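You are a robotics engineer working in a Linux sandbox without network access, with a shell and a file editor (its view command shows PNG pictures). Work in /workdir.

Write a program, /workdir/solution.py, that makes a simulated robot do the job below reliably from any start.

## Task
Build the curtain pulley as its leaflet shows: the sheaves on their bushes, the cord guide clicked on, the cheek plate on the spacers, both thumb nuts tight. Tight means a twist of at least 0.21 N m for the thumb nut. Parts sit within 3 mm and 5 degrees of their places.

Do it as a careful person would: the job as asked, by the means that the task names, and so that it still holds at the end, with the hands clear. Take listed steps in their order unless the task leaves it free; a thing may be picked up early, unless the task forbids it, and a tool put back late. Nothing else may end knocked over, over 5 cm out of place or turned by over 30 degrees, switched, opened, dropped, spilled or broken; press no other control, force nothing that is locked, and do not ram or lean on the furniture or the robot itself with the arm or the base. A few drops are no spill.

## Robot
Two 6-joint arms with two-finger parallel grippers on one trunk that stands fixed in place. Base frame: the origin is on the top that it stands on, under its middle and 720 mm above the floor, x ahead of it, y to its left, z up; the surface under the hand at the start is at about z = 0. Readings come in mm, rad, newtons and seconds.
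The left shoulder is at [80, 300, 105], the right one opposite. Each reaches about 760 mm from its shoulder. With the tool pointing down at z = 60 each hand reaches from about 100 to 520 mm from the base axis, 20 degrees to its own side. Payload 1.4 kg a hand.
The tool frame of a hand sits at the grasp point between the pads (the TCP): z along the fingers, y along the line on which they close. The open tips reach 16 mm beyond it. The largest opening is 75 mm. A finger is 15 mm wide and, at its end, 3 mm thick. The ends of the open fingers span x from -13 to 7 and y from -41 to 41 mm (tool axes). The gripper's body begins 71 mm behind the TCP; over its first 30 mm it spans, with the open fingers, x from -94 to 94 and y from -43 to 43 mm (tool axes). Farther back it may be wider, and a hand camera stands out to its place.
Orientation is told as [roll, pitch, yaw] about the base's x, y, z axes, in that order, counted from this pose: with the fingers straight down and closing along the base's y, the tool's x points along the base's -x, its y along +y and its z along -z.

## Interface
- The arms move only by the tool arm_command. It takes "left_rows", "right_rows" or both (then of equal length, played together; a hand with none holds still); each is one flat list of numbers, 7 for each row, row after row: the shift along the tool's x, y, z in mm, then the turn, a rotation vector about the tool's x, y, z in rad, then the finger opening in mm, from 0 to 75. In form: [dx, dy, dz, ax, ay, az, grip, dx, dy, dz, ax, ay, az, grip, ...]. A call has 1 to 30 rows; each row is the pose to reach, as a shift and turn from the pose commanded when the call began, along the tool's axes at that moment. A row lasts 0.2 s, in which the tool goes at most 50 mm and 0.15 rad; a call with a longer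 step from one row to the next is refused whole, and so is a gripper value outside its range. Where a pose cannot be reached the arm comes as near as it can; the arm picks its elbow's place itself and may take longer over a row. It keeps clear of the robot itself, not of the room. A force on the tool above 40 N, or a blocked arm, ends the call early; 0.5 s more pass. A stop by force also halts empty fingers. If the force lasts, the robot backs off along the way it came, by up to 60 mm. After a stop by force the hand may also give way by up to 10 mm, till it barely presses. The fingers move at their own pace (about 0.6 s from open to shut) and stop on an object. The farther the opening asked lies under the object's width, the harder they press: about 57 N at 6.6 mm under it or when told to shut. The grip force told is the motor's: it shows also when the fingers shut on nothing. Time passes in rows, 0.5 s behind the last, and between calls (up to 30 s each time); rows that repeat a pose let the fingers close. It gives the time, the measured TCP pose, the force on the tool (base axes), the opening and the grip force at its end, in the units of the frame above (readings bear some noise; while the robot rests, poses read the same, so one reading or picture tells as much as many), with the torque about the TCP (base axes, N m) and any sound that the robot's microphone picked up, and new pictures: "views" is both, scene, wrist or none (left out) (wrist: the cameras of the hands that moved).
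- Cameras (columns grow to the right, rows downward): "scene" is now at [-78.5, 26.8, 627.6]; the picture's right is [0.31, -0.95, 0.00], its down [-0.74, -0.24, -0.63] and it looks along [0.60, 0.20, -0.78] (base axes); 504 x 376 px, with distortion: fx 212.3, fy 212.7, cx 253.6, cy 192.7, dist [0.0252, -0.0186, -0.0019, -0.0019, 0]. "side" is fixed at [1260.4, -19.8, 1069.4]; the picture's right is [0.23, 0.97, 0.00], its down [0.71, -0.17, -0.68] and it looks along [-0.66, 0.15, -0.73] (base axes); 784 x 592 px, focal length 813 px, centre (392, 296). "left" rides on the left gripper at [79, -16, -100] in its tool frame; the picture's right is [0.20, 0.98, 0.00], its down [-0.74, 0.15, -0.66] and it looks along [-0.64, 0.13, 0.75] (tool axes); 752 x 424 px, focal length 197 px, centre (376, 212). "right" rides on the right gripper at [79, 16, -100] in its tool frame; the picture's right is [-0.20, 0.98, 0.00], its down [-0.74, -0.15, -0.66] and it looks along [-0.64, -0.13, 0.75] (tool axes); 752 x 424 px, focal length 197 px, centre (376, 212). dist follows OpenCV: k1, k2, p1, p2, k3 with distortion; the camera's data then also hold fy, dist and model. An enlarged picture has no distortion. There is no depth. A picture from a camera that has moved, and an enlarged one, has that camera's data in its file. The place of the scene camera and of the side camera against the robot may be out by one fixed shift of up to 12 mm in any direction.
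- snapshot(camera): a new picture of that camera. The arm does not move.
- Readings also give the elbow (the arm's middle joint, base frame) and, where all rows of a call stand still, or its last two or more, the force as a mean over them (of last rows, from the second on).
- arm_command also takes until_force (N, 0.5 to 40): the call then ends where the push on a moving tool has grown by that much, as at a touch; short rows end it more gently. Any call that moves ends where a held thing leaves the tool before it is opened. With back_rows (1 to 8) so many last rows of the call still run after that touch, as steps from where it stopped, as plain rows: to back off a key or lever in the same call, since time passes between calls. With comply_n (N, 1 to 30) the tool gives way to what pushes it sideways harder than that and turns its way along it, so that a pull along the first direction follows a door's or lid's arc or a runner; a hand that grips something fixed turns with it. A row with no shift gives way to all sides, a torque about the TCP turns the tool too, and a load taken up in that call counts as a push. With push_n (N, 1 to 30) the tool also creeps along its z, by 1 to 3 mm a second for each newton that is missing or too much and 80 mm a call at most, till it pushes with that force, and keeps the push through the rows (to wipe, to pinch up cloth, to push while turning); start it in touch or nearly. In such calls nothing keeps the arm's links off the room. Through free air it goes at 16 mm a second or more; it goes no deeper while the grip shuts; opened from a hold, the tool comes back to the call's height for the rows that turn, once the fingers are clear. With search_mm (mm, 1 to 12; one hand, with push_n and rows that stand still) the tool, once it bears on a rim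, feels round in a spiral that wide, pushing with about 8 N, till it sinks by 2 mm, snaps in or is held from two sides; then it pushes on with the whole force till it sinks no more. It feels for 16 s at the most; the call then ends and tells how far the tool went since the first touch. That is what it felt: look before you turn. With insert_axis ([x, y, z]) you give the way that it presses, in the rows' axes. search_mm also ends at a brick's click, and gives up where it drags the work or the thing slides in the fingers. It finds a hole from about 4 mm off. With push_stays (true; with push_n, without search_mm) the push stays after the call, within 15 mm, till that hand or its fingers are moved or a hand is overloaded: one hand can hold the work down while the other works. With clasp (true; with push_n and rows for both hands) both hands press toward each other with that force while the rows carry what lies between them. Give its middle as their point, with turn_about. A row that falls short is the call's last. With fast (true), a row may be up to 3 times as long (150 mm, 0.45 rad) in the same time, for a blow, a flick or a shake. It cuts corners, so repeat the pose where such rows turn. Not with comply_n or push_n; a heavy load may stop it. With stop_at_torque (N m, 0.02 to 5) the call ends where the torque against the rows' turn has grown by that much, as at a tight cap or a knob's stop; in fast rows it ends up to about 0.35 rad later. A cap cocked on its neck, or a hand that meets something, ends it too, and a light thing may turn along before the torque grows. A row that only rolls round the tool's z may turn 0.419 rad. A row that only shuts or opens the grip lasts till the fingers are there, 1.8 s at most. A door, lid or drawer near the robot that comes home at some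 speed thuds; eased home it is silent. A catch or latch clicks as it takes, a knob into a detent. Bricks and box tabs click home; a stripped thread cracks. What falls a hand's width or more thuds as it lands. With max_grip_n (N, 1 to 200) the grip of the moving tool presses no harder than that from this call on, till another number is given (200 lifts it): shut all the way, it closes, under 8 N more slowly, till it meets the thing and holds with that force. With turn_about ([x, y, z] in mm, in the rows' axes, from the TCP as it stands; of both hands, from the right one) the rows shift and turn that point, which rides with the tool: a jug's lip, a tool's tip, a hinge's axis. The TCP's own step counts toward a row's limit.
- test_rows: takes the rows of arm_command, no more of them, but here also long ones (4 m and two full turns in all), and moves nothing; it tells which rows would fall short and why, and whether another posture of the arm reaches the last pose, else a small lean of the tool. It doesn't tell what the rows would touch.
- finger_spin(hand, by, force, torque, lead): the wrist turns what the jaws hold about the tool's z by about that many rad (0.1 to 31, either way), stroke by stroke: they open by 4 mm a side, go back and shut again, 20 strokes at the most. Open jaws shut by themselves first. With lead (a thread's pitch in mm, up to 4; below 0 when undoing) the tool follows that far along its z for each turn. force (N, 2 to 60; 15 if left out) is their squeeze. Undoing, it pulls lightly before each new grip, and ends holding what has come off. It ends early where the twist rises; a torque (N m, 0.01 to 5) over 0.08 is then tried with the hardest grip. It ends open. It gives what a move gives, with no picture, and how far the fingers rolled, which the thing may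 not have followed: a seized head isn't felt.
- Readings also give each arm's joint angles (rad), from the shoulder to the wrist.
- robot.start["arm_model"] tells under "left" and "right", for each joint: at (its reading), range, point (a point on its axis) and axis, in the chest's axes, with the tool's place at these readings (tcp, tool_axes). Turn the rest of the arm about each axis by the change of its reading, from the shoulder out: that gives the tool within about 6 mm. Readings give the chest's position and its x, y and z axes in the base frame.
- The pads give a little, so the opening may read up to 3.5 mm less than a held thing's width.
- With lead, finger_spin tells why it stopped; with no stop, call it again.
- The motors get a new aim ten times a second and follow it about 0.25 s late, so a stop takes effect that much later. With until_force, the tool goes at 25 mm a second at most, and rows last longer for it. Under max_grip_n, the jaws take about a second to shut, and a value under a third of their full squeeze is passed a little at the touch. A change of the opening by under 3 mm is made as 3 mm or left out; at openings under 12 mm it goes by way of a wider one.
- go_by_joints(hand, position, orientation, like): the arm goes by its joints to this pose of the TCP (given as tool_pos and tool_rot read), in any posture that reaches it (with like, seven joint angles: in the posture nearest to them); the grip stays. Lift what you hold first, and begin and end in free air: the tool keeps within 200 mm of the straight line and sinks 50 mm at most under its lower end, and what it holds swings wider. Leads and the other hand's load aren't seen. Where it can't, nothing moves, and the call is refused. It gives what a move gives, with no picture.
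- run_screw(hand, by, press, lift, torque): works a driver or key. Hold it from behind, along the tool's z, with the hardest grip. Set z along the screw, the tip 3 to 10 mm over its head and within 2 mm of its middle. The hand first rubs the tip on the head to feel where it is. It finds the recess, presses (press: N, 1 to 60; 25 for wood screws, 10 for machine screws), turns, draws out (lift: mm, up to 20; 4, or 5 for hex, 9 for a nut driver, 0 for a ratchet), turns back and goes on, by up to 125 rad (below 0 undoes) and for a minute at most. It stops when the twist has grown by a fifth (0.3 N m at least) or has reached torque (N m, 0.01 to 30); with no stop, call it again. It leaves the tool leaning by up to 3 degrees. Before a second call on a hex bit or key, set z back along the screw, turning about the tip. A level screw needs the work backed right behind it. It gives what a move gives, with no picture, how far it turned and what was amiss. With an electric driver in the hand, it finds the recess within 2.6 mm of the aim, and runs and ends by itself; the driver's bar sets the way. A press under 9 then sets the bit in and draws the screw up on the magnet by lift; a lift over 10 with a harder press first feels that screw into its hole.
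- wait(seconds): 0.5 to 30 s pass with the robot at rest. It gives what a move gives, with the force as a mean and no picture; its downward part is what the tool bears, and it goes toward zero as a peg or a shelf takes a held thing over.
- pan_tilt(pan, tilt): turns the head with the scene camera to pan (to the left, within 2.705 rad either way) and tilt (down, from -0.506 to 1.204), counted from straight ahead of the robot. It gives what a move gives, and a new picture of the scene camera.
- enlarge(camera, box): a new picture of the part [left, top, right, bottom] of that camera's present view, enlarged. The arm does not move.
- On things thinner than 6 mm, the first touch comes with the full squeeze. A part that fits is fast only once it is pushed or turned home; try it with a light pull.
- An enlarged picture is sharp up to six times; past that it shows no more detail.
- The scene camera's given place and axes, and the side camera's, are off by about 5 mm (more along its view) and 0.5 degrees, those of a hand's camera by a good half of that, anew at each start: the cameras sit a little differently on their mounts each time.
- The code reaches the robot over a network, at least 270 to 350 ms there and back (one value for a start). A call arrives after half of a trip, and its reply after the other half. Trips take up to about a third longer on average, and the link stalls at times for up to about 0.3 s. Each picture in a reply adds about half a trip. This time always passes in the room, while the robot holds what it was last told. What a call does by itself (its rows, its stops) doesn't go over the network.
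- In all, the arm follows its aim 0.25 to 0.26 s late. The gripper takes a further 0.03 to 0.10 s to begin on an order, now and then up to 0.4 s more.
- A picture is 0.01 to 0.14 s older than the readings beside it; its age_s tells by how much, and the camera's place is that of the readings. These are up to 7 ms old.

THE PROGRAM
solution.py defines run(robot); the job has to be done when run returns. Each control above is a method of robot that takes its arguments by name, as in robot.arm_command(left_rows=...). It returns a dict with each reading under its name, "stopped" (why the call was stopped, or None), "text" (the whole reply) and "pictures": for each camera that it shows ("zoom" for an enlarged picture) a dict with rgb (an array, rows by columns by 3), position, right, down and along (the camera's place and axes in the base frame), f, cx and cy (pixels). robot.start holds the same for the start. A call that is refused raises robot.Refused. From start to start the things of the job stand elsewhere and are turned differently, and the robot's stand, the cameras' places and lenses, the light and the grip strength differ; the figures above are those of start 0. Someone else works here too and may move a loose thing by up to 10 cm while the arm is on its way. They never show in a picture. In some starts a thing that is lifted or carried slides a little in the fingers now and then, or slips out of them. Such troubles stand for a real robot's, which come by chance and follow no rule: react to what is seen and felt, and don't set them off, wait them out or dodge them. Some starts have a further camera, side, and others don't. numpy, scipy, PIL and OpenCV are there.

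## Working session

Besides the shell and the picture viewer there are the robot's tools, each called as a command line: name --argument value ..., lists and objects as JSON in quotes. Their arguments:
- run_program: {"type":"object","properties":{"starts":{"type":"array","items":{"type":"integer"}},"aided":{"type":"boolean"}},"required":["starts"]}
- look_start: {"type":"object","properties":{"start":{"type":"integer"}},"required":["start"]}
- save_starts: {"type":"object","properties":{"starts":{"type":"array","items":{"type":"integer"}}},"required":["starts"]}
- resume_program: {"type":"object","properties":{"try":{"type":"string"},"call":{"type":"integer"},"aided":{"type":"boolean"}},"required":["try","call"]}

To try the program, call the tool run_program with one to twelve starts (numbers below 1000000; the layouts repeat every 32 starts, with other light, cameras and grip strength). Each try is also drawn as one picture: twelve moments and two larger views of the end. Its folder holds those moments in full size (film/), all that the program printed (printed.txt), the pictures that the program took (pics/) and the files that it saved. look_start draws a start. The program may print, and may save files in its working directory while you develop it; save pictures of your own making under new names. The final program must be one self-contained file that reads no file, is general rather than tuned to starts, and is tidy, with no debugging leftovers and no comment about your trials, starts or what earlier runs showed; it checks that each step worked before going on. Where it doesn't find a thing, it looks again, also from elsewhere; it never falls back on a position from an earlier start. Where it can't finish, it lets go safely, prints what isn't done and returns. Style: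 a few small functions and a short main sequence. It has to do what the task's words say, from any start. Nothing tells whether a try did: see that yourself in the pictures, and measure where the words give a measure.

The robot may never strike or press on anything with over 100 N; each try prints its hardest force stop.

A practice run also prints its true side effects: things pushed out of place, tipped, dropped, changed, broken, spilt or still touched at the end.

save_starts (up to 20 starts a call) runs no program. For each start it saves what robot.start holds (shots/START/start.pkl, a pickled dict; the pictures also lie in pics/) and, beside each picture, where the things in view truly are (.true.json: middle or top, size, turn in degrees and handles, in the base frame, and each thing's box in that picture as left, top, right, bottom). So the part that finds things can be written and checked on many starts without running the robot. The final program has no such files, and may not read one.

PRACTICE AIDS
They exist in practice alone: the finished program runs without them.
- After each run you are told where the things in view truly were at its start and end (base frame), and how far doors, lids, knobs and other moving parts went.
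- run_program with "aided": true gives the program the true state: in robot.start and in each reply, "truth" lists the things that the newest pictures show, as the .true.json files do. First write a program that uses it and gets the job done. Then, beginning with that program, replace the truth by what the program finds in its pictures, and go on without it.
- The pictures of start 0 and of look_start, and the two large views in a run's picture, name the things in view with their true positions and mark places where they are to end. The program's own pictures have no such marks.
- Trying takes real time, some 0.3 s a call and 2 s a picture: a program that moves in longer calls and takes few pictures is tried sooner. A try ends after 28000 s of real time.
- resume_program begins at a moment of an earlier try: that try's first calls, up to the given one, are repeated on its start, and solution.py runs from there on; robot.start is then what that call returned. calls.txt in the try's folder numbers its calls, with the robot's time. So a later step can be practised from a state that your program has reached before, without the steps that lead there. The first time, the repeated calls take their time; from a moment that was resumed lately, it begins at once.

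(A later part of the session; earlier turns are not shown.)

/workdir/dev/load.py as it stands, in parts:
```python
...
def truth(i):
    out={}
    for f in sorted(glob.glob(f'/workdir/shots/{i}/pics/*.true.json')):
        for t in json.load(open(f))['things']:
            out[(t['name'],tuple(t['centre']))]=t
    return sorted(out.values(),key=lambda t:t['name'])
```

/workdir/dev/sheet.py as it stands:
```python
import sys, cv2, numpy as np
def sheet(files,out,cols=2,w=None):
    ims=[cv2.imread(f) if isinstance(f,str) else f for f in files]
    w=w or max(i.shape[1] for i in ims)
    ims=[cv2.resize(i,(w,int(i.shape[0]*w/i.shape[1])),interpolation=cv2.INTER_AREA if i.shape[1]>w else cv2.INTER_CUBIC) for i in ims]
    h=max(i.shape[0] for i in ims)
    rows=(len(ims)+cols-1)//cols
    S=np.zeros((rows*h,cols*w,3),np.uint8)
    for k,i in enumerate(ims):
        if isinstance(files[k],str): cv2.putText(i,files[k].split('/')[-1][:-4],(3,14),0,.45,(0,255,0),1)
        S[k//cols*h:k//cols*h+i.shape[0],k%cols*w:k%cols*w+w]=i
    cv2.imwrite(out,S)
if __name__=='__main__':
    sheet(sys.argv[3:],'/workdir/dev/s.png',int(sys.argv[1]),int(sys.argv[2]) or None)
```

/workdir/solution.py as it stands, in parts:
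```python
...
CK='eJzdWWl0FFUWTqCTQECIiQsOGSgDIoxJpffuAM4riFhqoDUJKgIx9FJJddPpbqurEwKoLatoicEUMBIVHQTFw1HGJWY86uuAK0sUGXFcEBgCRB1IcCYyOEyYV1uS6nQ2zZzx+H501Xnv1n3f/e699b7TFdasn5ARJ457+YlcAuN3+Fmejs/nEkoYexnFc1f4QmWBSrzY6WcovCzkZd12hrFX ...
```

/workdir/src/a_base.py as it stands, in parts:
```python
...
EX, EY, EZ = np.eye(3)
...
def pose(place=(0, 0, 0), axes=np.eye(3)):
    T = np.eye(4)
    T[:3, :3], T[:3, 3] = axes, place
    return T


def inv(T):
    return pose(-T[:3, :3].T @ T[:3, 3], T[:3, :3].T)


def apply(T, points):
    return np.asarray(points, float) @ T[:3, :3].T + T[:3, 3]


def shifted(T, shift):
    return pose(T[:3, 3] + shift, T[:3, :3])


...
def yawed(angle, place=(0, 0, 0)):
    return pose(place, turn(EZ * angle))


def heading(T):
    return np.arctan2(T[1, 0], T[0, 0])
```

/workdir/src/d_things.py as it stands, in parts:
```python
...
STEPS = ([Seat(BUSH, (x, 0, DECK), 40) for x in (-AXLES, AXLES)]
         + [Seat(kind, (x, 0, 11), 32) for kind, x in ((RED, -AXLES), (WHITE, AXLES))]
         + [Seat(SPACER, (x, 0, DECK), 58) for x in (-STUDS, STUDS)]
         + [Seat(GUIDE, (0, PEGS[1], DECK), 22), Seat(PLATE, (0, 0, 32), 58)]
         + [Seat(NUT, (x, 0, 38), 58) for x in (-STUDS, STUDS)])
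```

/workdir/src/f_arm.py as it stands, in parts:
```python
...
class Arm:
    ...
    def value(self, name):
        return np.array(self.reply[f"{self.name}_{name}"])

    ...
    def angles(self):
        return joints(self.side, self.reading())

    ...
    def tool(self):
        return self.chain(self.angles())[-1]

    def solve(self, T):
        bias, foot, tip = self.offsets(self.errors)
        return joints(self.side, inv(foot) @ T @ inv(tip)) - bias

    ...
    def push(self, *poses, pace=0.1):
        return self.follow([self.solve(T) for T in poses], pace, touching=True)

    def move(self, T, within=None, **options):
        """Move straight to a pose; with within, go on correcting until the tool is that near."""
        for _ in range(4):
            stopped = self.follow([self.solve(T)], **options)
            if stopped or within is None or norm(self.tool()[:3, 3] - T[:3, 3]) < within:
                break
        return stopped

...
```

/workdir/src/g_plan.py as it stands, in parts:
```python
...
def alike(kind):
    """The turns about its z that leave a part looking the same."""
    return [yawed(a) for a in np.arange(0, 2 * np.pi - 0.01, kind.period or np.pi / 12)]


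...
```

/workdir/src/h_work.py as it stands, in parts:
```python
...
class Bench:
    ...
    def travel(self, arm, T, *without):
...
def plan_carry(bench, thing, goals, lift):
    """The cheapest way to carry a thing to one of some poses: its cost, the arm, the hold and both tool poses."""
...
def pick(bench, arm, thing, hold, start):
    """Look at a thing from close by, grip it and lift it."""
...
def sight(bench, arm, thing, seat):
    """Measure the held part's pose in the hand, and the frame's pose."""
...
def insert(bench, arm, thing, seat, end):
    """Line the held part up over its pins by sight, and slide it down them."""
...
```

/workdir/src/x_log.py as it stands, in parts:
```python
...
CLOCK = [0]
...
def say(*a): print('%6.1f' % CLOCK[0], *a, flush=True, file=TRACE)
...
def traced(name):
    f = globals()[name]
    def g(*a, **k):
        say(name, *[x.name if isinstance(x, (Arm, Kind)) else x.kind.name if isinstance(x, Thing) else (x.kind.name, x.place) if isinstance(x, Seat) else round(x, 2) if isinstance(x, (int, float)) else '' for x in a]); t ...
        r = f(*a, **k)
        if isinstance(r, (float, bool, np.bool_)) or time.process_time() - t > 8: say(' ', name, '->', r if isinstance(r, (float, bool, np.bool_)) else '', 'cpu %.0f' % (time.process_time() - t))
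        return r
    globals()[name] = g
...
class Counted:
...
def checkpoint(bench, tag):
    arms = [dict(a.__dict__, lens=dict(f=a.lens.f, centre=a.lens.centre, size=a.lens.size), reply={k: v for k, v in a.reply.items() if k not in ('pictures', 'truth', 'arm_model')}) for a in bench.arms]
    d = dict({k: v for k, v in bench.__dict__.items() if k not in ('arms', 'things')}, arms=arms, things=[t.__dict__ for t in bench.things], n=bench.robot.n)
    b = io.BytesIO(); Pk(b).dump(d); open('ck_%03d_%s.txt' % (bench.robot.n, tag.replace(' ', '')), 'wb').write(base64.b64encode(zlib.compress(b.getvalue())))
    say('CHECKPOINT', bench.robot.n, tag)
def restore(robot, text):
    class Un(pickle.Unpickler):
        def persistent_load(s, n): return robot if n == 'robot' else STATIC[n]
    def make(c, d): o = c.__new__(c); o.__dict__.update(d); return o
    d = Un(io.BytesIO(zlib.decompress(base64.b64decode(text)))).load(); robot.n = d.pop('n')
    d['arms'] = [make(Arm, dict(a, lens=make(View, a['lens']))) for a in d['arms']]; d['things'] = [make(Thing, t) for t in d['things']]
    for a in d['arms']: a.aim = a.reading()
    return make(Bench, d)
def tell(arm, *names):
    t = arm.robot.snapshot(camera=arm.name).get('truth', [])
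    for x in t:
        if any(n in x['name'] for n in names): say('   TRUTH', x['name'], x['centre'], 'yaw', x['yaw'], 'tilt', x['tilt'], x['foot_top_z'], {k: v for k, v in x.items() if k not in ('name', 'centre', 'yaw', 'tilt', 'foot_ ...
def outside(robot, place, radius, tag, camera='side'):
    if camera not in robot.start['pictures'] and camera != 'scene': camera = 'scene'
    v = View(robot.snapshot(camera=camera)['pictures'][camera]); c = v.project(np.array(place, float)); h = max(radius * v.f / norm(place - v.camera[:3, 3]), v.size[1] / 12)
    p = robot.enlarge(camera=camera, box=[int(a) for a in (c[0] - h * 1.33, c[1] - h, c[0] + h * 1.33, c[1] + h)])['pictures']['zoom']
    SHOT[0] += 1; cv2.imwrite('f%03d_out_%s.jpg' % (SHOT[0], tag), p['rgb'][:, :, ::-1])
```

```bash
cd /workdir && cat src/x_log.py src/x_main1.py src/x_t1.py src/x_survey.py dev/mk.sh dev/tr.sh dev/tp.sh dev/env.py
```

```text
# ---- development only ----
import pickle, time, os, sys, traceback
np.set_printoptions(precision=2, suppress=True, linewidth=220)
LOG, FITS, SHOT = [], [], [0]
NAMES = {id(k.shape): k.name for k in (BUSH, RED, SPACER, GUIDE, PLATE, NUT)}; NAMES[id(FRAME)] = 'frame'; NAMES[id(LEAFLET)] = 'leaflet'
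TRUE = {'bronze bush':BUSH,'red sheave wheel':RED,'white sheave wheel':WHITE,'spacer sleeve':SPACER,'cord guide':GUIDE,'cheek plate':PLATE,'thumb nut':NUT}
CLOCK = [0]
TRACE = open('trace.txt', 'w')
def say(*a): print('%6.1f' % CLOCK[0], *a, flush=True, file=TRACE)
def vec(D): return np.r_[D[:3, 3], np.degrees(turn_of(D))]
def shot(view, shape, T, others, score, tag):
    im = view.rgb[:, :, ::-1].copy(); _, px, _ = view.outline(shape, T, others)
    if im.shape[1] < 376: k = 2; im = cv2.resize(im, None, fx=2, fy=2, interpolation=cv2.INTER_CUBIC)
    else: k = 1
    for u in (px + .5) * k - .5: cv2.circle(im, (int(round(u[0] * 4)), int(round(u[1] * 4))), 2, (0, 255, 0), -1, cv2.LINE_8, 2)
    SHOT[0] += 1; cv2.imwrite('f%03d_%s_%02.0f.jpg' % (SHOT[0], tag.replace(' ', ''), score * 100), im, [1, 88]); return SHOT[0]
DEPTH = [0]
def logged(name):
    f = globals()[name]
    def g(views, shape, T, *a, **k):
        DEPTH[0] += 1
        try: r = f(views, shape, T, *a, **k)
        finally: DEPTH[0] -= 1
        if DEPTH[0] == 0:
            V = views if isinstance(views, list) else [views]; T0 = T[0] if isinstance(T, list) else T
            others = k.get('others', a[1] if name == 'refine' and len(a) > 1 else a[2] if name == 'best_fit' and len(a) > 2 else ())
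            tag = NAMES.get(id(shape), 'hand'); n = [shot(v, shape, r[0], others, r[1], tag) for v in V]
            say('   fit', tag, n, '%.2f' % r[1], vec(inv(T0) @ r[0]))
        return r
    globals()[name] = g
logged('refine'); logged('best_fit')
def quiet(name):
    f = globals()[name]
    def g(*a, **k):
        DEPTH[0] += 1
        try: return f(*a, **k)
        finally: DEPTH[0] -= 1
    globals()[name] = g
def traced(name):
    f = globals()[name]
    def g(*a, **k):
        say(name, *[x.name if isinstance(x, (Arm, Kind)) else x.kind.name if isinstance(x, Thing) else (x.kind.name, x.place) if isinstance(x, Seat) else round(x, 2) if isinstance(x, (int, float)) else '' for x in a]); t = time.process_time()
        r = f(*a, **k)
        if isinstance(r, (float, bool, np.bool_)) or time.process_time() - t > 8: say(' ', name, '->', r if isinstance(r, (float, bool, np.bool_)) else '', 'cpu %.0f' % (time.process_time() - t))
        return r
    globals()[name] = g
_move, _follow, _grip = Arm.move, Arm.follow, Arm.grip
def move(self, T, within=None, **k):
    r = _move(self, T, within, **k); D = self.tool()
    say('   move', T[:3, 3].round(1), 'off', (D[:3, 3] - T[:3, 3]).round(1), np.degrees(turn_of(D[:3, :3] @ T[:3, :3].T)).round(1), 'F', self.value('contact_force'), 'gap', self.value('finger_gap')); return r
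def follow(self, *a, **k):
    r = _follow(self, *a, **k); CLOCK[0] = self.reply['clock']
    if r: say('   STOPPED', r)
    if 'push_n' in k: say('   PUSH', self.tool()[:3, 3], self.value('contact_force'), self.reply['text'].split('clock')[0][:400])
    for line in self.reply['text'].split('\n'):
        if any(w in line for w in ('sound', 'heard', 'short')): say('   TEXT', line[:200])
    return r
def grip(self, gap):
    r = _grip(self, gap)
    if gap < 1: say('   grip', r, self.value('gripper_force'))
    return r
_push = Arm.push
def push(self, *P, **k):
    r = _push(self, *P, **k); D = self.tool(); T = P[-1]
    say('   push', T[:3, 3].round(1), 'off', (D[:3, 3] - T[:3, 3]).round(1), np.degrees(turn_of(D[:3, :3] @ T[:3, :3].T)).round(1), 'F', self.value('contact_force')); return r
Arm.move, Arm.follow, Arm.grip, Arm.push = move, follow, grip, push
def true_bench(bench, truth):
    bench.things = []
    for t in truth:
        T = yawed(np.radians(t['yaw']), np.array(t['centre']) * (1, 1, 0))
        if t['name'] in TRUE:
            k = TRUE[t['name']]; bench.things.append(Thing(k, T, k.rests[0] if k is not GUIDE or t['tilt'] > 45 else k.rests[1]))
        elif t['name'] == 'pulley frame': bench.frame = T @ pose((0, 1, 0))
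        elif t['name'] == 'batten rest': bench.fixtures.append((REST, T))
        elif 'leaflet' in t['name']: bench.fixtures.append((LEAFLET, T @ pose((0, -96.5, 0))))
import io, base64, zlib
class Counted:
    def __init__(s, robot, n=0): s._r, s.n, s.start, s.Refused = robot, n, robot.start, robot.Refused
    def __getattr__(s, name):
        f = getattr(s._r, name)
        def g(*a, **k):
            r = f(*a, **k); s.n += 1
            if 'clock' in r: CLOCK[0] = r['clock']
            return r
        return g
STATIC = dict(FRAME=FRAME, LEAFLET=LEAFLET, REST=REST, MAST=MAST, **{k.name: k for k in TRUE.values()}, **{'s' + k.name: k.shape for k in TRUE.values()}, **{'seat%d' % i: s for i, s in enumerate(STEPS)})
class Pk(pickle.Pickler):
    def persistent_id(s, o):
        if isinstance(o, Counted): return 'robot'
        if isinstance(o, View): return None
        for n, v in STATIC.items():
            if v is o: return n
def state_of(o): return {k: v for k, v in o.__dict__.items()}
def checkpoint(bench, tag):
    arms = [dict(a.__dict__, lens=dict(f=a.lens.f, centre=a.lens.centre, size=a.lens.size), reply={k: v for k, v in a.reply.items() if k not in ('pictures', 'truth', 'arm_model')}) for a in bench.arms]
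    d = dict({k: v for k, v in bench.__dict__.items() if k not in ('arms', 'things')}, arms=arms, things=[t.__dict__ for t in bench.things], n=bench.robot.n)
    b = io.BytesIO(); Pk(b).dump(d); open('ck_%03d_%s.txt' % (bench.robot.n, tag.replace(' ', '')), 'wb').write(base64.b64encode(zlib.compress(b.getvalue())))
    say('CHECKPOINT', bench.robot.n, tag)
def restore(robot, text):
    class Un(pickle.Unpickler):
        def persistent_load(s, n): return robot if n == 'robot' else STATIC[n]
    def make(c, d): o = c.__new__(c); o.__dict__.update(d); return o
    d = Un(io.BytesIO(zlib.decompress(base64.b64decode(text)))).load(); robot.n = d.pop('n')
    d['arms'] = [make(Arm, dict(a, lens=make(View, a['lens']))) for a in d['arms']]; d['things'] = [make(Thing, t) for t in d['things']]
    for a in d['arms']: a.aim = a.reading()
    return make(Bench, d)
def tell(arm, *names):
    t = arm.robot.snapshot(camera=arm.name).get('truth', [])
    for x in t:
        if any(n in x['name'] for n in names): say('   TRUTH', x['name'], x['centre'], 'yaw', x['yaw'], 'tilt', x['tilt'], x['foot_top_z'], {k: v for k, v in x.items() if k not in ('name', 'centre', 'yaw', 'tilt', 'foot_top_z', 'box', 'size')})
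def outside(robot, place, radius, tag, camera='side'):
    if camera not in robot.start['pictures'] and camera != 'scene': camera = 'scene'
    v = View(robot.snapshot(camera=camera)['pictures'][camera]); c = v.project(np.array(place, float)); h = max(radius * v.f / norm(place - v.camera[:3, 3]), v.size[1] / 12)
    p = robot.enlarge(camera=camera, box=[int(a) for a in (c[0] - h * 1.33, c[1] - h, c[0] + h * 1.33, c[1] + h)])['pictures']['zoom']
    SHOT[0] += 1; cv2.imwrite('f%03d_out_%s.jpg' % (SHOT[0], tag), p['rgb'][:, :, ::-1])
for n in ('tune','pick','insert','press','let_go','feel'): traced(n)
def run(robot):
    robot=Counted(robot)
    if CK: bench=restore(robot,CK)
    else:
        bench=Bench(robot); true_bench(bench,robot.start['truth'])
        for arm in bench.arms[::-1]:
            tune(bench,arm); say(arm.errors*np.repeat([100,100,1,100,1,100],3), vec(inv(arm.told_mount)@arm.mount))
    for seat in STEPS[:6]+STEPS[7:8]:
        if any(t.seat is seat for t in bench.things): continue
        checkpoint(bench,seat.kind.name)
        goals=[bench.frame@pose(seat.place)@S for S in alike(seat.kind)]
        plans=[(plan_carry(bench,t,goals,seat.entry-seat.place[2]+16),t) for t in bench.things if t.kind is seat.kind and not t.seat]
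        (cost,arm,hold,start,end),thing=min(plans,key=lambda p:p[0][0]); say('plan',seat.kind.name,cost)
        if arm is None: continue
        pick(bench,arm,thing,hold,start)
        goal=insert(bench,arm,thing,seat,end)
        press(arm,goal,25); let_go(arm,55)
        thing.seat,thing.stance,thing.rest=seat,bench.frame,pose(seat.place)
    checkpoint(bench,'end')
for n in ('tune','pick','insert','press','let_go','feel'): traced(n)
def run(robot):
    robot=Counted(robot); bench=restore(robot,CK); rng=np.random.default_rng(3)
    for seat in STEPS[2:4]:
        goals=[bench.frame@pose(seat.place)@S for S in alike(seat.kind)]
        plans=[(plan_carry(bench,t,goals,seat.entry-seat.place[2]+16),t) for t in bench.things if t.kind is seat.kind and not t.seat]
        (cost,arm,hold,start,end),thing=min(plans,key=lambda p:p[0][0]); say('plan',seat.kind.name,cost)
        pick(bench,arm,thing,hold,start)
        local = inv(bench.frame) @ end @ arm.load[1]; local=yawed(heading(local)+.13,seat.place); drop=21
        bench.travel(arm, bench.frame @ shifted(local, EZ * (drop + 16)) @ inv(arm.load[1]), thing)
        def seen(tag):
            F=sight(bench,arm,thing,seat); D=inv(F@pose(seat.place))@arm.tool()@arm.load[1]
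            say(tag,'seen',D[:3,3].round(2),'tilt',np.degrees(D[:2,2]).round(1),'F',arm.value('contact_force')); return F@shifted(local,EZ*drop),D[2,3]-drop
        def at(x,z,tilt,u): return pose(rim[:3,3]+u*x+EZ*z,turn(np.cross(EZ,u)*tilt)@rim[:3,:3])@H
        def way(a): return np.array([np.cos(a),np.sin(a),0])
        rim,z=seen('start'); H=inv(arm.load[1])
        u=unit(arm.tool()[:3,1]*(1,1,0))
        for k in range(3):
            arm.move(shifted(rim,EZ*3)@H,1.0); rim,z=seen('above')
            arm.push(shifted(rim,EZ*2)@H,shifted(rim,-EZ*9)@H); rim,z=seen('peck')
            if z<-2.5: break
            arm.push(shifted(rim,EZ*4)@H)
        else:
            arm.move(at(2,3,0.1,u),1.0)
            arm.push(at(2,-6,0.1,u),at(-7,-6,0.1,u),at(-4,-6,0.03,u),at(0,-7,0,u),pace=0.04); _,z=seen('in')
        arm.push(at(7,z,0,u),at(-7,z,0,u),at(0,z-10,0,u)); _,z=seen('locked')
        fix=np.eye(3)
        for k in range(7):
            lead=z-30-k*4
            def A(R): return pose(rim[:3,3]+EZ*(lead-z),R@fix@rim[:3,:3])@H
            def B(R): return shifted(pose(rim[:3,3],R@fix@rim[:3,:3])@H,EZ*lead)
            if seat.kind is WHITE: arm.push(*[B(turn(EZ*t)) for t in (0,.35,-.35,.35,0)],pace=.7)
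            else: arm.push(*[B(turn(np.cross(EZ,u)*t)) for t in (0,.1,-.1,.1,-.1,0)],pace=.5)
            _,z=seen('cycle'); H=inv(arm.load[1]); part=arm.tool()@arm.load[1]; fix=turn(np.cross(part[:3,2],rim[:3,2]))@fix
            if z<-20.6: break
        tell(arm,seat.kind.name,'bush')
        arm.push(arm.tool()); let_go(arm,40); tell(arm,seat.kind.name)
        thing.seat,thing.stance,thing.rest=seat,bench.frame,pose(seat.place)

def panorama(robot, times=5.0):
    wide = robot.pan_tilt(pan=0.0, tilt=1.0)["pictures"]["scene"]
    view = View(wide)
    grid = np.stack(np.meshgrid(np.arange(-20, 821, 20), np.arange(-620, 621, 20), [10]), -1).reshape(-1, 3)
    grid = grid[np.hypot(grid[:, 0] - 60, np.abs(grid[:, 1]) - 300) < 760]
    pixels = np.clip(view.project(grid), 0, view.size - 1)
    tile = (view.size / times).astype(int)
    low = pixels.min(0).astype(int)
    cells = np.unique(((pixels - low) // (tile - 3)).astype(int), axis=0)
    tiles=[]
    for cell in cells:
        corner = np.minimum(low + cell * (tile - 3), view.size - tile)
        tiles.append(robot.enlarge(camera="scene", box=[int(a) for a in (*corner, *(corner + tile))])["pictures"]["zoom"])
    return wide,tiles
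def run(robot):
    L,R=Arm(robot,'left'),Arm(robot,'right')
    for a in (L,R):
        q=joints(a.side,a.read(),-.1)
        a.by_joints(np.array([q[0],-0.3,1.9,1.45,0,0])); a.by_joints(np.array([1.7*a.side,-0.3,1.9,1.45,0,0]))
    w,t=panorama(robot); LOG.append((w,t)); save(); print(len(t))
#!/bin/bash
# dev/mk.sh MAIN [CHECKPOINT_FILE] : all modules + logging + a dev main ; dev/mk.sh : the final program
cd /workdir; M=$(ls src/[a-w]_*.py)
if [ -n "$1" ]; then cat $M src/x_log.py src/$1.py > solution.py; if [ -n "$2" ]; then echo "CK='$(cat $2)'" >> solution.py; else echo "CK=None" >> solution.py; fi; else cat $M > solution.py; fi
python3 -m py_compile solution.py && wc -l solution.py; rm -rf __pycache__
#!/bin/bash
# compact trace of the newest run (or $1); $2 = grep -v pattern
d=${1:-$(ls -d /workdir/runs/*/ | tail -1)}
cut -c1-190 $d/trace.txt | sed 's/  */ /g; s/ wheel//; s/ {}//; s/\[ /[/g; s/\.0,/,/g; s/\.0\]/]/g' | grep -v "${2:-XXXX}"; tail -5 $d/printed.txt
#!/bin/bash
/workdir/dev/tr.sh "" " fit \|move" | sed 's/push \[[^]]*\] //; s/TRUTH//' | awk '/off/{if(p)print p; p=$0; next} {if(p){$1=""; print p $0; p=""} else print}'
import pickle, sys, glob, json, os
for _f in sorted(glob.glob('/workdir/src/[a-w]_*.py')): exec(compile(open(_f).read(),_f,'exec'))
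np.set_printoptions(precision=3,suppress=True,linewidth=160)
def readT(s,h): return pose(s[h+'_tool_pos'],Rotation.from_euler('xyz',s[h+'_tool_rot']).as_matrix()@DOWN)
from sheet import sheet
def draw(v,items,others=(),k=1,crop=None):
    im=cv2.resize(v.rgb[:,:,::-1].copy(),None,fx=k,fy=k,interpolation=cv2.INTER_CUBIC); allp=[]
    for sh,T in items:
        _,px,_=v.outline(sh,T,others); allp.append(px)
        for u in px: cv2.circle(im,(int(round(((u[0]+.5)*k-.5)*4)),int(round(((u[1]+.5)*k-.5)*4))),2,(0,255,0),-1,cv2.LINE_8,2)
    if crop:
        p=np.vstack(allp)*k
        if len(p):
            c=((p.min(0)+p.max(0))/2).astype(int); h=int(max(p.max(0)-p.min(0))/2*crop)+5
            im=cv2.copyMakeBorder(im,h,h,h,h,0)[c[1]:c[1]+2*h,c[0]:c[0]+2*h]
    return im
TRUE = {'bronze bush':BUSH,'red sheave wheel':RED,'white sheave wheel':WHITE,'spacer sleeve':SPACER,'cord guide':GUIDE,'cheek plate':PLATE,'thumb nut':NUT}
_s=open('/workdir/src/x_log.py').read(); exec(_s[_s.index('def true_bench'):_s.index('import io, base64')])
class Fake:
    def __init__(s,i):
        from load import start
        s.start=start(i)
def bench_of(i):
    from load import truth
    b=Bench(Fake(i)); true_bench(b,truth(i)); return b
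```

View /workdir/start0/pics/000_side.png

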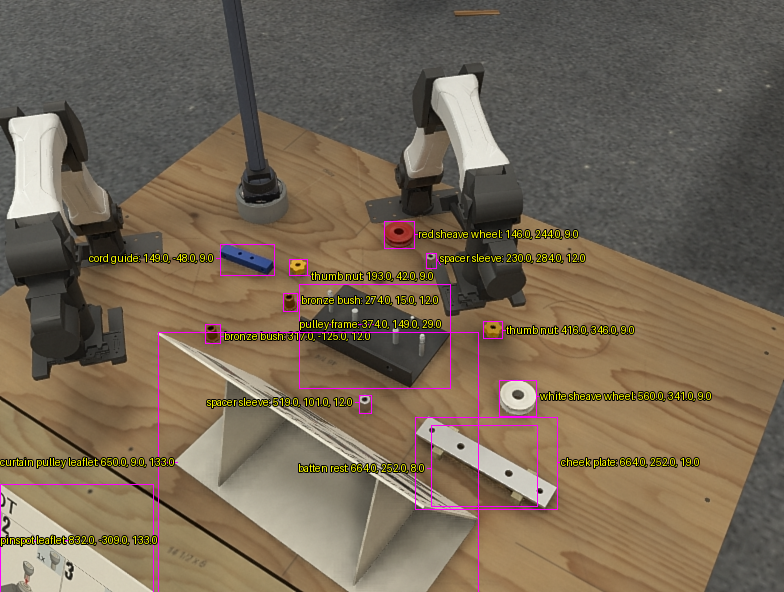

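View /workdir/dev/layouts.png

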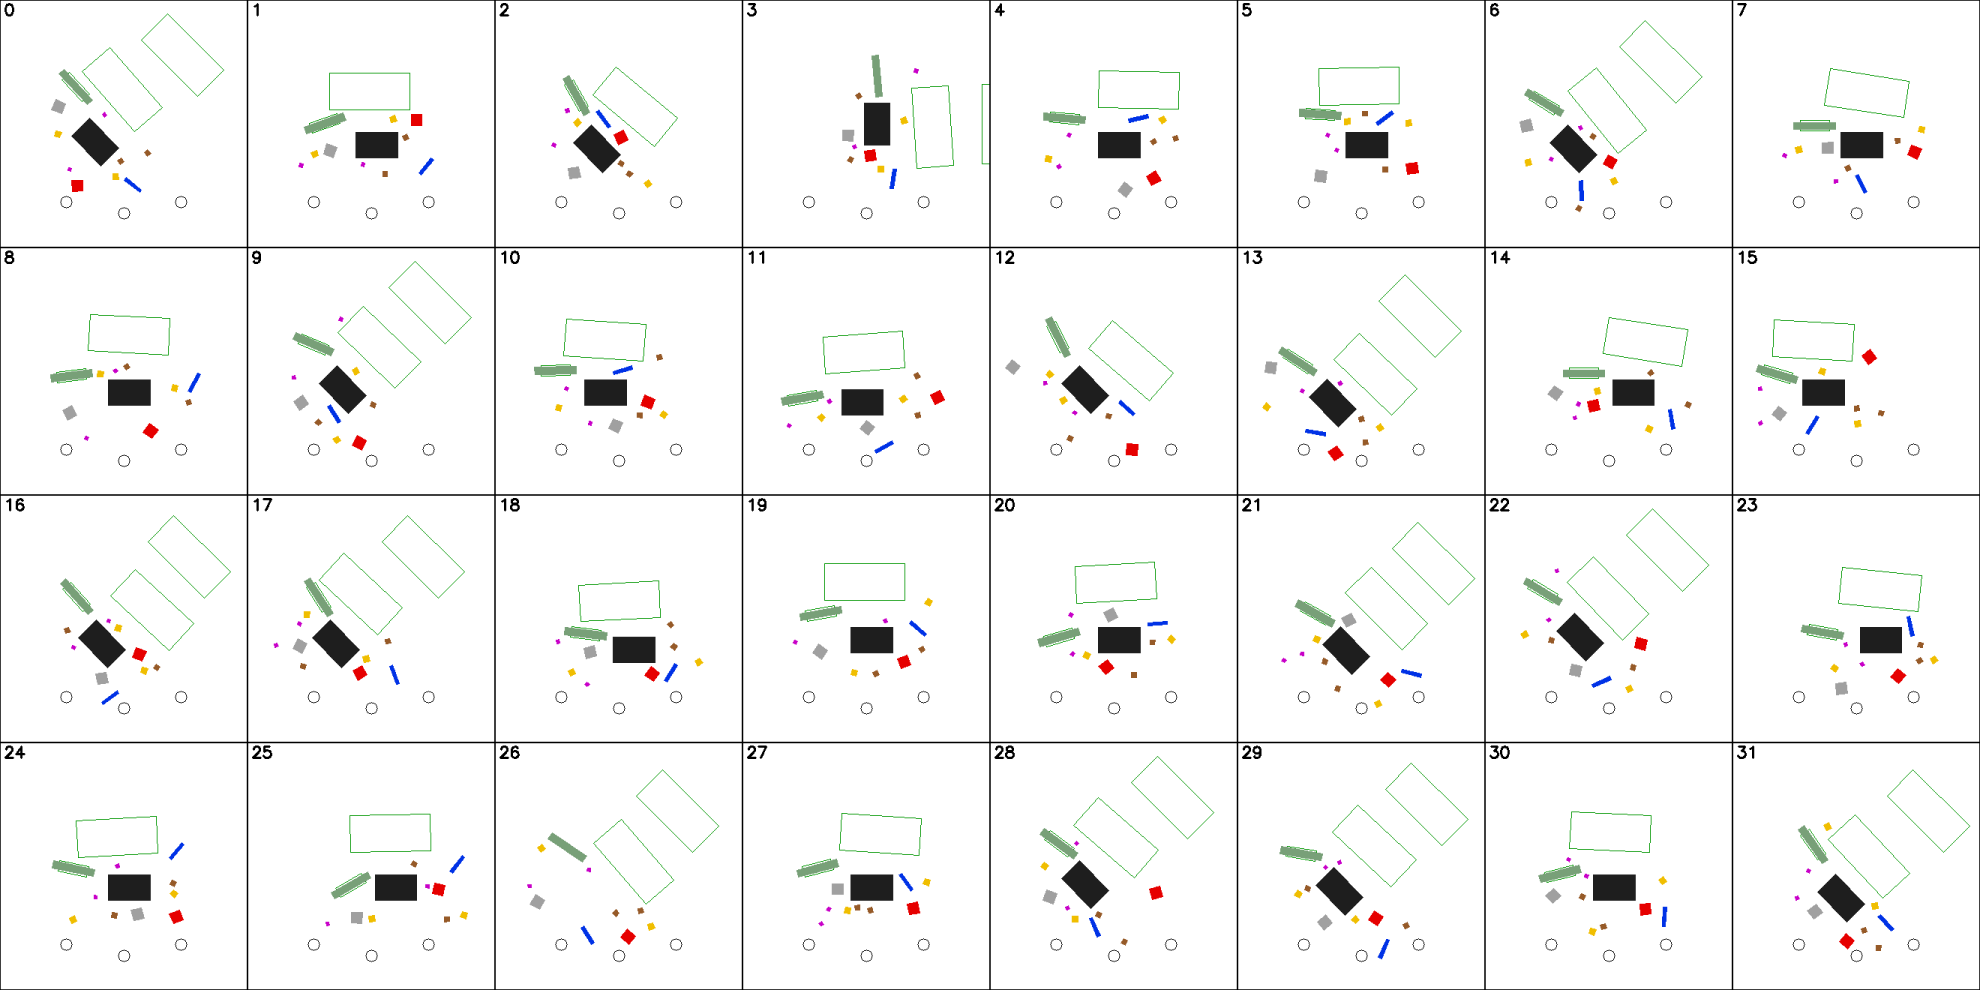

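```bash
cd /workdir && cat dev/t_plan.py dev/t_find.py dev/load.py; ls runs; python3 -c "
import sys; sys.path.insert(0,'dev')
from load import truth
for t in truth(0): print(t)
"
```

```text
from env import *
import time
b=bench_of(1); t=time.time()
for arm in b.arms:
    V=frame_viewpoints(b,arm,6); print(np.array([arm.solve(T) for T in V]),time.time()-t)
    r=route(arm,arm.solve(V[0]),b.obstacles()); print(len(r),time.time()-t)
    r=route(arm,PARKED*(arm.side,1,1,1,1,1),b.obstacles()); print(len(r),time.time()-t)
for seat in STEPS:
    goals=[b.frame@pose(seat.place)@S for S in alike(seat.kind)]
    plans=[(plan_carry(b,t,goals,seat.entry-seat.place[2]+16),t) for t in b.things if t.kind is seat.kind and not t.seat]
    (cost,arm,hold,start,end),thing=min(plans,key=lambda p:p[0][0]); print('plan',seat.kind.name,cost,arm and (arm.name,arm.solve(start),arm.solve(end)),time.time()-t)
    thing.seat,thing.stance,thing.rest=seat,b.frame,pose(seat.place)
from env import *
from load import truth
from col import K,tpose
import time
for i in (0,2,3,6,9,12,13,15,18,21,25,31):
    t0=time.time(); v=View(stitch(pickle.load(open(f'/workdir/runs/008_start{i}/log.pkl','rb'))[0][1])); m=colour_masks(v)
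    T=find_frame(v,m); t=[t for t in truth(i) if t['name']=='pulley frame'][0]
    F=pose(t['centre'],turn(EZ*np.radians(t['yaw'])))@pose((0,1,-29)); e=norm(T[:3,3]-F[:3,3]); v.camera=F@inv(T)@v.camera
    t1=time.time(); Lf,s=find_leaflet(v,m); t2=time.time(); t=[t for t in truth(i) if 'curtain' in t['name']][0]
    D=inv(pose(t['centre'],turn(EZ*np.radians(t['yaw'])))@pose((0,-96.5,-133)))@Lf
    out='%d fr %.0f leaf %.2f %s %.1f |'%(i,e,s,D[:3,3].round(),np.degrees(heading(D)))
    for name,k in K.items():
        R=find_parts(v,m,k,[(FRAME,F)]); tr=[tpose(t) for t in truth(i) if t['name']==name]; out+=' '+k.name[:3]
        for T,s in R[:len(tr)+1]:
            d=min(norm(apply(T,(0,0,k.size[2]/2))-apply(U,(0,0,k.size[2]/2))) for U in tr); out+=' %.2f'%s+('(%.0f)'%d if d<9 else 'X')
    print(out,'t %.1f %.1f %.1f'%(t1-t0,t2-t1,time.time()-t2))
import pickle, json, glob, numpy as np
def start(i): return pickle.load(open(f'/workdir/shots/{i}/start.pkl','rb'))
def truth(i):
    out={}
    for f in sorted(glob.glob(f'/workdir/shots/{i}/pics/*.true.json')):
        for t in json.load(open(f))['things']:
            out[(t['name'],tuple(t['centre']))]=t
    return sorted(out.values(),key=lambda t:t['name'])
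003_start1
004_start1
005_start1
006_start1
007_start1
008_start0
008_start12
008_start13
008_start15
008_start18
008_start2
008_start21
008_start25
008_start3
008_start31
008_start6
008_start9
009_start1
010_start1
011_start1
012_start1
013_start1
014_start1
015_start1
016_start1
017_start1
018_start1
019_start1
020_start1
021_start1
022_start1
023_start1
024_start1
{'name': 'batten rest', 'centre': [664.0, 252.0, 8.0], 'size': [155.0, 55.0, 16.0], 'yaw': -137.0, 'tilt': 0, 'foot_top_z': [0.0, 16.0], 'box': [431, 425, 537, 506]}
{'name': 'bronze bush', 'centre': [317.0, -125.0, 12.0], 'size': [26.0, 26.0, 24.0], 'yaw': -137.0, 'tilt': 0, 'foot_top_z': [0.0, 24.0], 'box': [205, 324, 220, 343]}
{'name': 'bronze bush', 'centre': [274.0, 15.0, 12.0], 'size': [26.0, 26.0, 24.0], 'yaw': -52.0, 'tilt': 0, 'foot_top_z': [0.0, 24.0], 'box': [283, 293, 297, 311]}
{'name': 'cheek plate', 'centre': [664.0, 252.0, 19.0], 'size': [220.0, 38.0, 6.0], 'yaw': -137.0, 'tilt': 0, 'foot_top_z': [16.0, 22.0], 'box': [415, 417, 557, 509]}
{'name': 'cord guide', 'centre': [149.0, -48.0, 9.0], 'size': [104.0, 18.0, 22.0], 'yaw': -129.0, 'tilt': 90, 'foot_top_z': [0.0, 18.0], 'box': [220, 244, 274, 275]}
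{'name': 'curtain pulley leaflet', 'centre': [650.0, 9.0, 133.0], 'size': [420.0, 193.0, 265.0], 'yaw': -139.0, 'tilt': 0, 'foot_top_z': [0.0, 265.0], 'box': [158, 332, 478, 592]}
{'name': 'pinspot leaflet', 'centre': [832.0, -309.0, 133.0], 'size': [420.0, 193.0, 265.0], 'yaw': 45.0, 'tilt': 0, 'foot_top_z': [0.0, 265.0], 'box': [0, 484, 153, 592]}
{'name': 'pulley frame', 'centre': [374.0, 149.0, 29.0], 'size': [220.0, 134.0, 58.0], 'yaw': -135.0, 'tilt': 0, 'foot_top_z': [0.0, 58.0], 'box': [299, 284, 450, 388]}
{'name': 'red sheave wheel', 'centre': [146.0, 244.0, 9.0], 'size': [57.0, 57.0, 18.0], 'yaw': -88.0, 'tilt': 0, 'foot_top_z': [0.0, 18.0], 'box': [384, 221, 414, 248]}
{'name': 'spacer sleeve', 'centre': [230.0, 284.0, 12.0], 'size': [18.0, 18.0, 24.0], 'yaw': -103.0, 'tilt': 0, 'foot_top_z': [0.0, 24.0], 'box': [426, 253, 436, 268]}
{'name': 'spacer sleeve', 'centre': [519.0, 101.0, 12.0], 'size': [18.0, 18.0, 24.0], 'yaw': -141.0, 'tilt': 0, 'foot_top_z': [0.0, 24.0], 'box': [359, 395, 371, 413]}
{'name': 'thumb nut', 'centre': [416.0, 346.0, 9.0], 'size': [31.0, 31.0, 18.0], 'yaw': -106.0, 'tilt': 0, 'foot_top_z': [0.0, 18.0], 'box': [483, 321, 502, 338]}
{'name': 'thumb nut', 'centre': [193.0, 42.0, 9.0], 'size': [31.0, 31.0, 18.0], 'yaw': 94.0, 'tilt': 0, 'foot_top_z': [0.0, 18.0], 'box': [289, 259, 307, 275]}
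{'name': 'white sheave wheel', 'centre': [560.0, 341.0, 9.0], 'size': [57.0, 57.0, 18.0], 'yaw': 157.0, 'tilt': 0, 'foot_top_z': [0.0, 18.0], 'box': [499, 380, 536, 416]}
```

```bash
cd /workdir && cat > src/x_t2.py <<'EOF'
for n in ('tune','pick','let_go'): traced(n)
def run(robot):
    robot=Counted(robot); bench=restore(robot,CK)
    for seat in STEPS[8:9]:
        goals=[bench.frame@pose(seat.place)@S for S in alike(seat.kind)]
        plans=[(plan_carry(bench,t,goals,seat.entry-seat.place[2]+16),t) for t in bench.things if t.kind is seat.kind and not t.seat]
        (cost,arm,hold,start,end),thing=min(plans,key=lambda p:p[0][0]); say('plan',seat.kind.name,cost,arm.name,arm.solve(end))
        pick(bench,arm,thing,hold,start)
        local = inv(bench.frame) @ end @ arm.load[1]; local=yawed(heading(local),seat.place); drop=20
        bench.travel(arm, bench.frame @ shifted(local, EZ * (drop + 16)) @ inv(arm.load[1]), thing)
        def seen(tag):
            F=sight(bench,arm,thing,seat); D=inv(F@pose(seat.place))@arm.tool()@arm.load[1]
            say(tag,'seen',D[:3,3].round(2),'tilt',np.degrees(D[:2,2]).round(1),'F',arm.value('contact_force')); return F@shifted(local,EZ*drop),D[2,3]-drop
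        rim,z=seen('start'); H=inv(arm.load[1])
        arm.move(shifted(rim,EZ*3)@H,1.0); rim,z=seen('above'); H=inv(arm.load[1])
        arm.push(shifted(rim,EZ*2)@H,shifted(rim,-EZ*9)@H); rim,z=seen('peck')
        tell(arm,'nut')
        arm.push(shifted(rim,-EZ*14)@H); rim,z=seen('peck2')
        tell(arm,'nut')
        thing.seat=seat
        checkpoint(bench,'nuton')
        for k in range(4):
            r=robot.finger_spin(hand=arm.name,by=31 if k else 6,force=15,torque=0.3,lead=1.25); arm.reply=r; CLOCK[0]=r['clock']
            say('SPIN',r['stopped'],r['text'].split('clock')[0][:600]); say([k for k in r if k not in robot.start]); say(arm.tool()[:3,3],arm.angles(),arm.value('finger_gap'),arm.value('contact_force'),arm.value('ft_torque'))
            tell(arm,'nut','plate','frame'); outside(robot,apply(bench.frame,seat.place),60,'nut')
            if r['stopped']: break
EOF
ls runs/014_start1/ck*; dev/mk.sh x_t2 runs/014_start1/ck_324_end.txt
```

```text
runs/014_start1/ck_034_bush.txt
runs/014_start1/ck_083_bush.txt
runs/014_start1/ck_117_redsheave.txt
runs/014_start1/ck_178_whitesheave.txt
runs/014_start1/ck_216_spacer.txt
runs/014_start1/ck_256_spacer.txt
runs/014_start1/ck_294_cheekplate.txt
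runs/014_start1/ck_324_end.txt
1049 solution.py
```

resume_program --try "014_start1" --call 324 --aided true

```text
start 1: the program ran to its end; ended at 865 s after 44 calls; force stops 0; side effects: none; picture: runs/025_start1/film.png
truly, at the start (base frame, mm): bronze bush middle [400.0, -181.0, 12.0], turned -150.0 degrees; red sheave wheel middle [491.0, -238.0, 9.0], turned -179.0 degrees; spacer sleeve middle [252.0, 368.0, 12.0], turned 77.0 degrees; bronze bush middle [208.0, -73.0, 12.0], turned -90.0 degrees; white sheave wheel middle [329.0, 215.0, 9.0], turned -19.0 degrees; spacer sleeve middle [256.0, 43.0, 12.0], turned 79.0 degrees; cheek plate middle [473.0, 244.0, 19.0], turned -71.0 degrees; thumb nut middle [311.0, 296.0, 9.0], turned 111.0 degrees; thumb nut middle [496.0, -115.0, 9.0], turned 20.0 degrees; cord guide middle [246.0, -288.0, 9.0], turned 141.0 degrees; batten rest middle [473.0, 244.0, 8.0], turned -71.0 degrees; pulley frame middle [359.0, -30.0, 29.0], turned -90.0 degrees; curtain pulley leaflet middle [640.0, 9.0, 133.0], turned -90.0 degrees
truly, at the end (base frame, mm): bronze bush middle [360.0, -71.0, 20.0], turned -30.0 degrees; red sheave wheel middle [360.0, 11.0, 21.0], turned -120.0 degrees; spacer sleeve middle [359.0, 62.0, 20.0], turned 120.0 degrees; bronze bush middle [360.0, 11.0, 20.0], turned -165.0 degrees; white sheave wheel middle [360.0, -70.0, 22.0], turned -60.0 degrees; spacer sleeve middle [359.0, -122.0, 20.0], turned -1.0 degrees; cheek plate middle [360.0, -31.0, 35.0], turned -90.0 degrees; thumb nut middle [360.0, 62.0, 52.0], turned -117.0 degrees; thumb nut middle [496.0, -115.0, 9.0], turned 20.0 degrees; cord guide middle [246.0, -288.0, 9.0], turned 141.0 degrees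; pulley frame middle [359.0, -30.0, 29.0], turned -90.0 degrees; batten rest middle [473.0, 244.0, 8.0], turned -71.0 degrees; curtain pulley leaflet middle [640.0, 9.0, 133.0], turned -90.0 degrees
```

```bash
cd /workdir && d=$(ls -d runs/*/ | tail -1); grep -v " fit \|   move" $d/trace.txt | cut -c1-700; tail -5 $d/printed.txt
```

```text
   0.0 plan thumb nut 4.121415642127156 left [-0.76  0.41  1.59  1.16  0.    1.85]
   0.0 pick  left thumb nut  
 528.0    grip 29.8 52.8
 534.3 start seen [-1.02  1.76 39.85] tilt [-0.3 -1.2] F [-0.2 -0.2  0.4]
 539.7 above seen [ 0.03  0.27 22.81] tilt [-0.2 -0.4] F [ 1.1 -0.5  0. ]
 542.5    push [362.3  63.3  68. ] off [0.3 0.9 2.9] [-0.4 -0.5  0.2] F [ 1.7 -2.9  0.9]
 542.5 peck seen [-0.09  0.3  13.75] tilt [-0.4 -0.6] F [ 1.7 -2.9  0.9]
 542.5    TRUTH thumb nut [360.0, 62.0, 60.0] yaw -30.0 tilt 0 [51.0, 69.0] {}
 542.5    TRUTH thumb nut [496.0, -115.0, 9.0] yaw 20.0 tilt 0 [0.0, 18.0] {}
 545.5    push [362.6  64.   63.1] off [0.7 0.6 3.2] [-0.2 -0.8  0.1] F [ 0.3  0.4 -0.2]
 545.5 peck2 seen [-0.64  0.75  9.76] tilt [-0.4 -0.6] F [ 0.3  0.4 -0.2]
 545.5    TRUTH thumb nut [360.0, 62.0, 56.0] yaw -30.0 tilt 0 [47.0, 65.0] {}
 545.5    TRUTH thumb nut [496.0, -115.0, 9.0] yaw 20.0 tilt 0 [0.0, 18.0] {}
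 545.5 CHECKPOINT 352 nuton
 607.2 SPIN None 
 607.2 ['left_mean force', 'right_mean force', 'fingers rolled', 'strokes']
 607.2 [358.52  62.89  63.5 ] [-0.77  0.44  1.52  1.21  0.01  1.65] 75.0 [ 1.1  0.  -0.1] [0.01 0.01 0.04]
 607.2    TRUTH cheek plate [360.0, -30.0, 35.0] yaw -90.0 tilt 0 [32.0, 38.0] {}
 607.2    TRUTH thumb nut [360.0, 62.0, 54.0] yaw 120.0 tilt 0 [45.0, 63.0] {}
 607.2    TRUTH thumb nut [496.0, -115.0, 9.0] yaw 20.0 tilt 0 [0.0, 18.0] {}
 607.2    TRUTH pulley frame [359.0, -30.0, 29.0] yaw -90.0 tilt 0 [0.0, 58.0] {}
 693.9 SPIN None 
 693.9 ['left_mean force', 'right_mean force', 'fingers rolled', 'strokes']
 693.9 [361.46  63.99  55.22] [-0.76  0.47  1.51  1.2   0.02  1.6 ] 74.5 [0.4 0.3 0.3] [0.   0.01 0.01]
 693.9    TRUTH cheek plate [360.0, -30.0, 35.0] yaw -90.0 tilt 0 [32.0, 38.0] {}
 693.9    TRUTH thumb nut [360.0, 62.0, 53.0] yaw -179.0 tilt 0 [44.0, 62.0] {}
 693.9    TRUTH thumb nut [496.0, -115.0, 9.0] yaw 20.0 tilt 0 [0.0, 18.0] {}
 693.9    TRUTH pulley frame [359.0, -30.0, 29.0] yaw -90.0 tilt 0 [0.0, 58.0] {}
 757.7 SPIN None 
 757.7 ['left_mean force', 'right_mean force', 'fingers rolled', 'strokes']
 757.7 [360.48  66.15  52.29] [-0.76  0.47  1.52  1.19  0.01  1.57] 75.0 [-1.1  0.4 -0.1] [0.04 0.01 0.03]
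 757.7    TRUTH cheek plate [360.0, -31.0, 35.0] yaw -90.0 tilt 0 [32.0, 38.0] {}
 757.7    TRUTH thumb nut [360.0, 62.0, 52.0] yaw 62.0 tilt 0 [43.0, 61.0] {}
 757.7    TRUTH thumb nut [496.0, -115.0, 9.0] yaw 20.0 tilt 0 [0.0, 18.0] {}
 757.7    TRUTH pulley frame [359.0, -30.0, 29.0] yaw -90.0 tilt 0 [0.0, 58.0] {}
 863.0 SPIN the twist at the wrist rose to the torque asked for 
 863.0 ['left_mean force', 'right_mean force', 'fingers rolled', 'strokes']
 863.0 [360.67  61.71  47.99] [-0.75  0.57  1.38  1.22  0.    0.95] 74.8 [ 0.2  0.1 -0.7] [-0.01  0.04  0.  ]
 863.0    TRUTH cheek plate [360.0, -31.0, 35.0] yaw -90.0 tilt 0 [32.0, 38.0] {}
 863.0    TRUTH thumb nut [360.0, 62.0, 52.0] yaw -117.0 tilt 0 [43.0, 61.0] {}
 863.0    TRUTH thumb nut [496.0, -115.0, 9.0] yaw 20.0 tilt 0 [0.0, 18.0] {}
 863.0    TRUTH pulley frame [359.0, -30.0, 29.0] yaw -90.0 tilt 0 [0.0, 58.0] {}
```

```bash
cd /workdir && ls runs/025_start1; cat runs/025_start1/calls.txt | tail -22 | cut -c1-300; python3 dev/sheet.py 2 700 runs/025_start1/*out_nut*
```

```text
calls.txt
ck_352_nuton.txt
f001_thumbnut_85.jpg
f002_thumbnut_82.jpg
f003_frame_89.jpg
f004_frame_89.jpg
f005_thumbnut_83.jpg
f006_frame_89.jpg
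f007_frame_89.jpg
f008_thumbnut_83.jpg
f009_frame_88.jpg
f010_frame_88.jpg
f011_thumbnut_82.jpg
f012_frame_95.jpg
f013_frame_95.jpg
f014_out_nut.jpg
f015_out_nut.jpg
f016_out_nut.jpg
f017_out_nut.jpg
film
film.png
pics
printed.txt
solution.py
trace.txt
347 543.4 s enlarge
348 544.0 s snapshot
349 545.5 s arm_command
350 545.8 s enlarge
351 546.3 s enlarge
352 547.0 s snapshot
353 607.2 s finger_spin
354 607.5 s snapshot
355 608.0 s snapshot
356 608.6 s enlarge
357 693.9 s finger_spin
358 694.3 s snapshot
359 694.8 s snapshot
360 695.3 s enlarge
361 757.7 s finger_spin
362 758.0 s snapshot
363 758.5 s snapshot
364 759.0 s enlarge
365 863.0 s finger_spin
366 863.4 s snapshot
367 863.9 s snapshot
368 864.4 s enlarge
```

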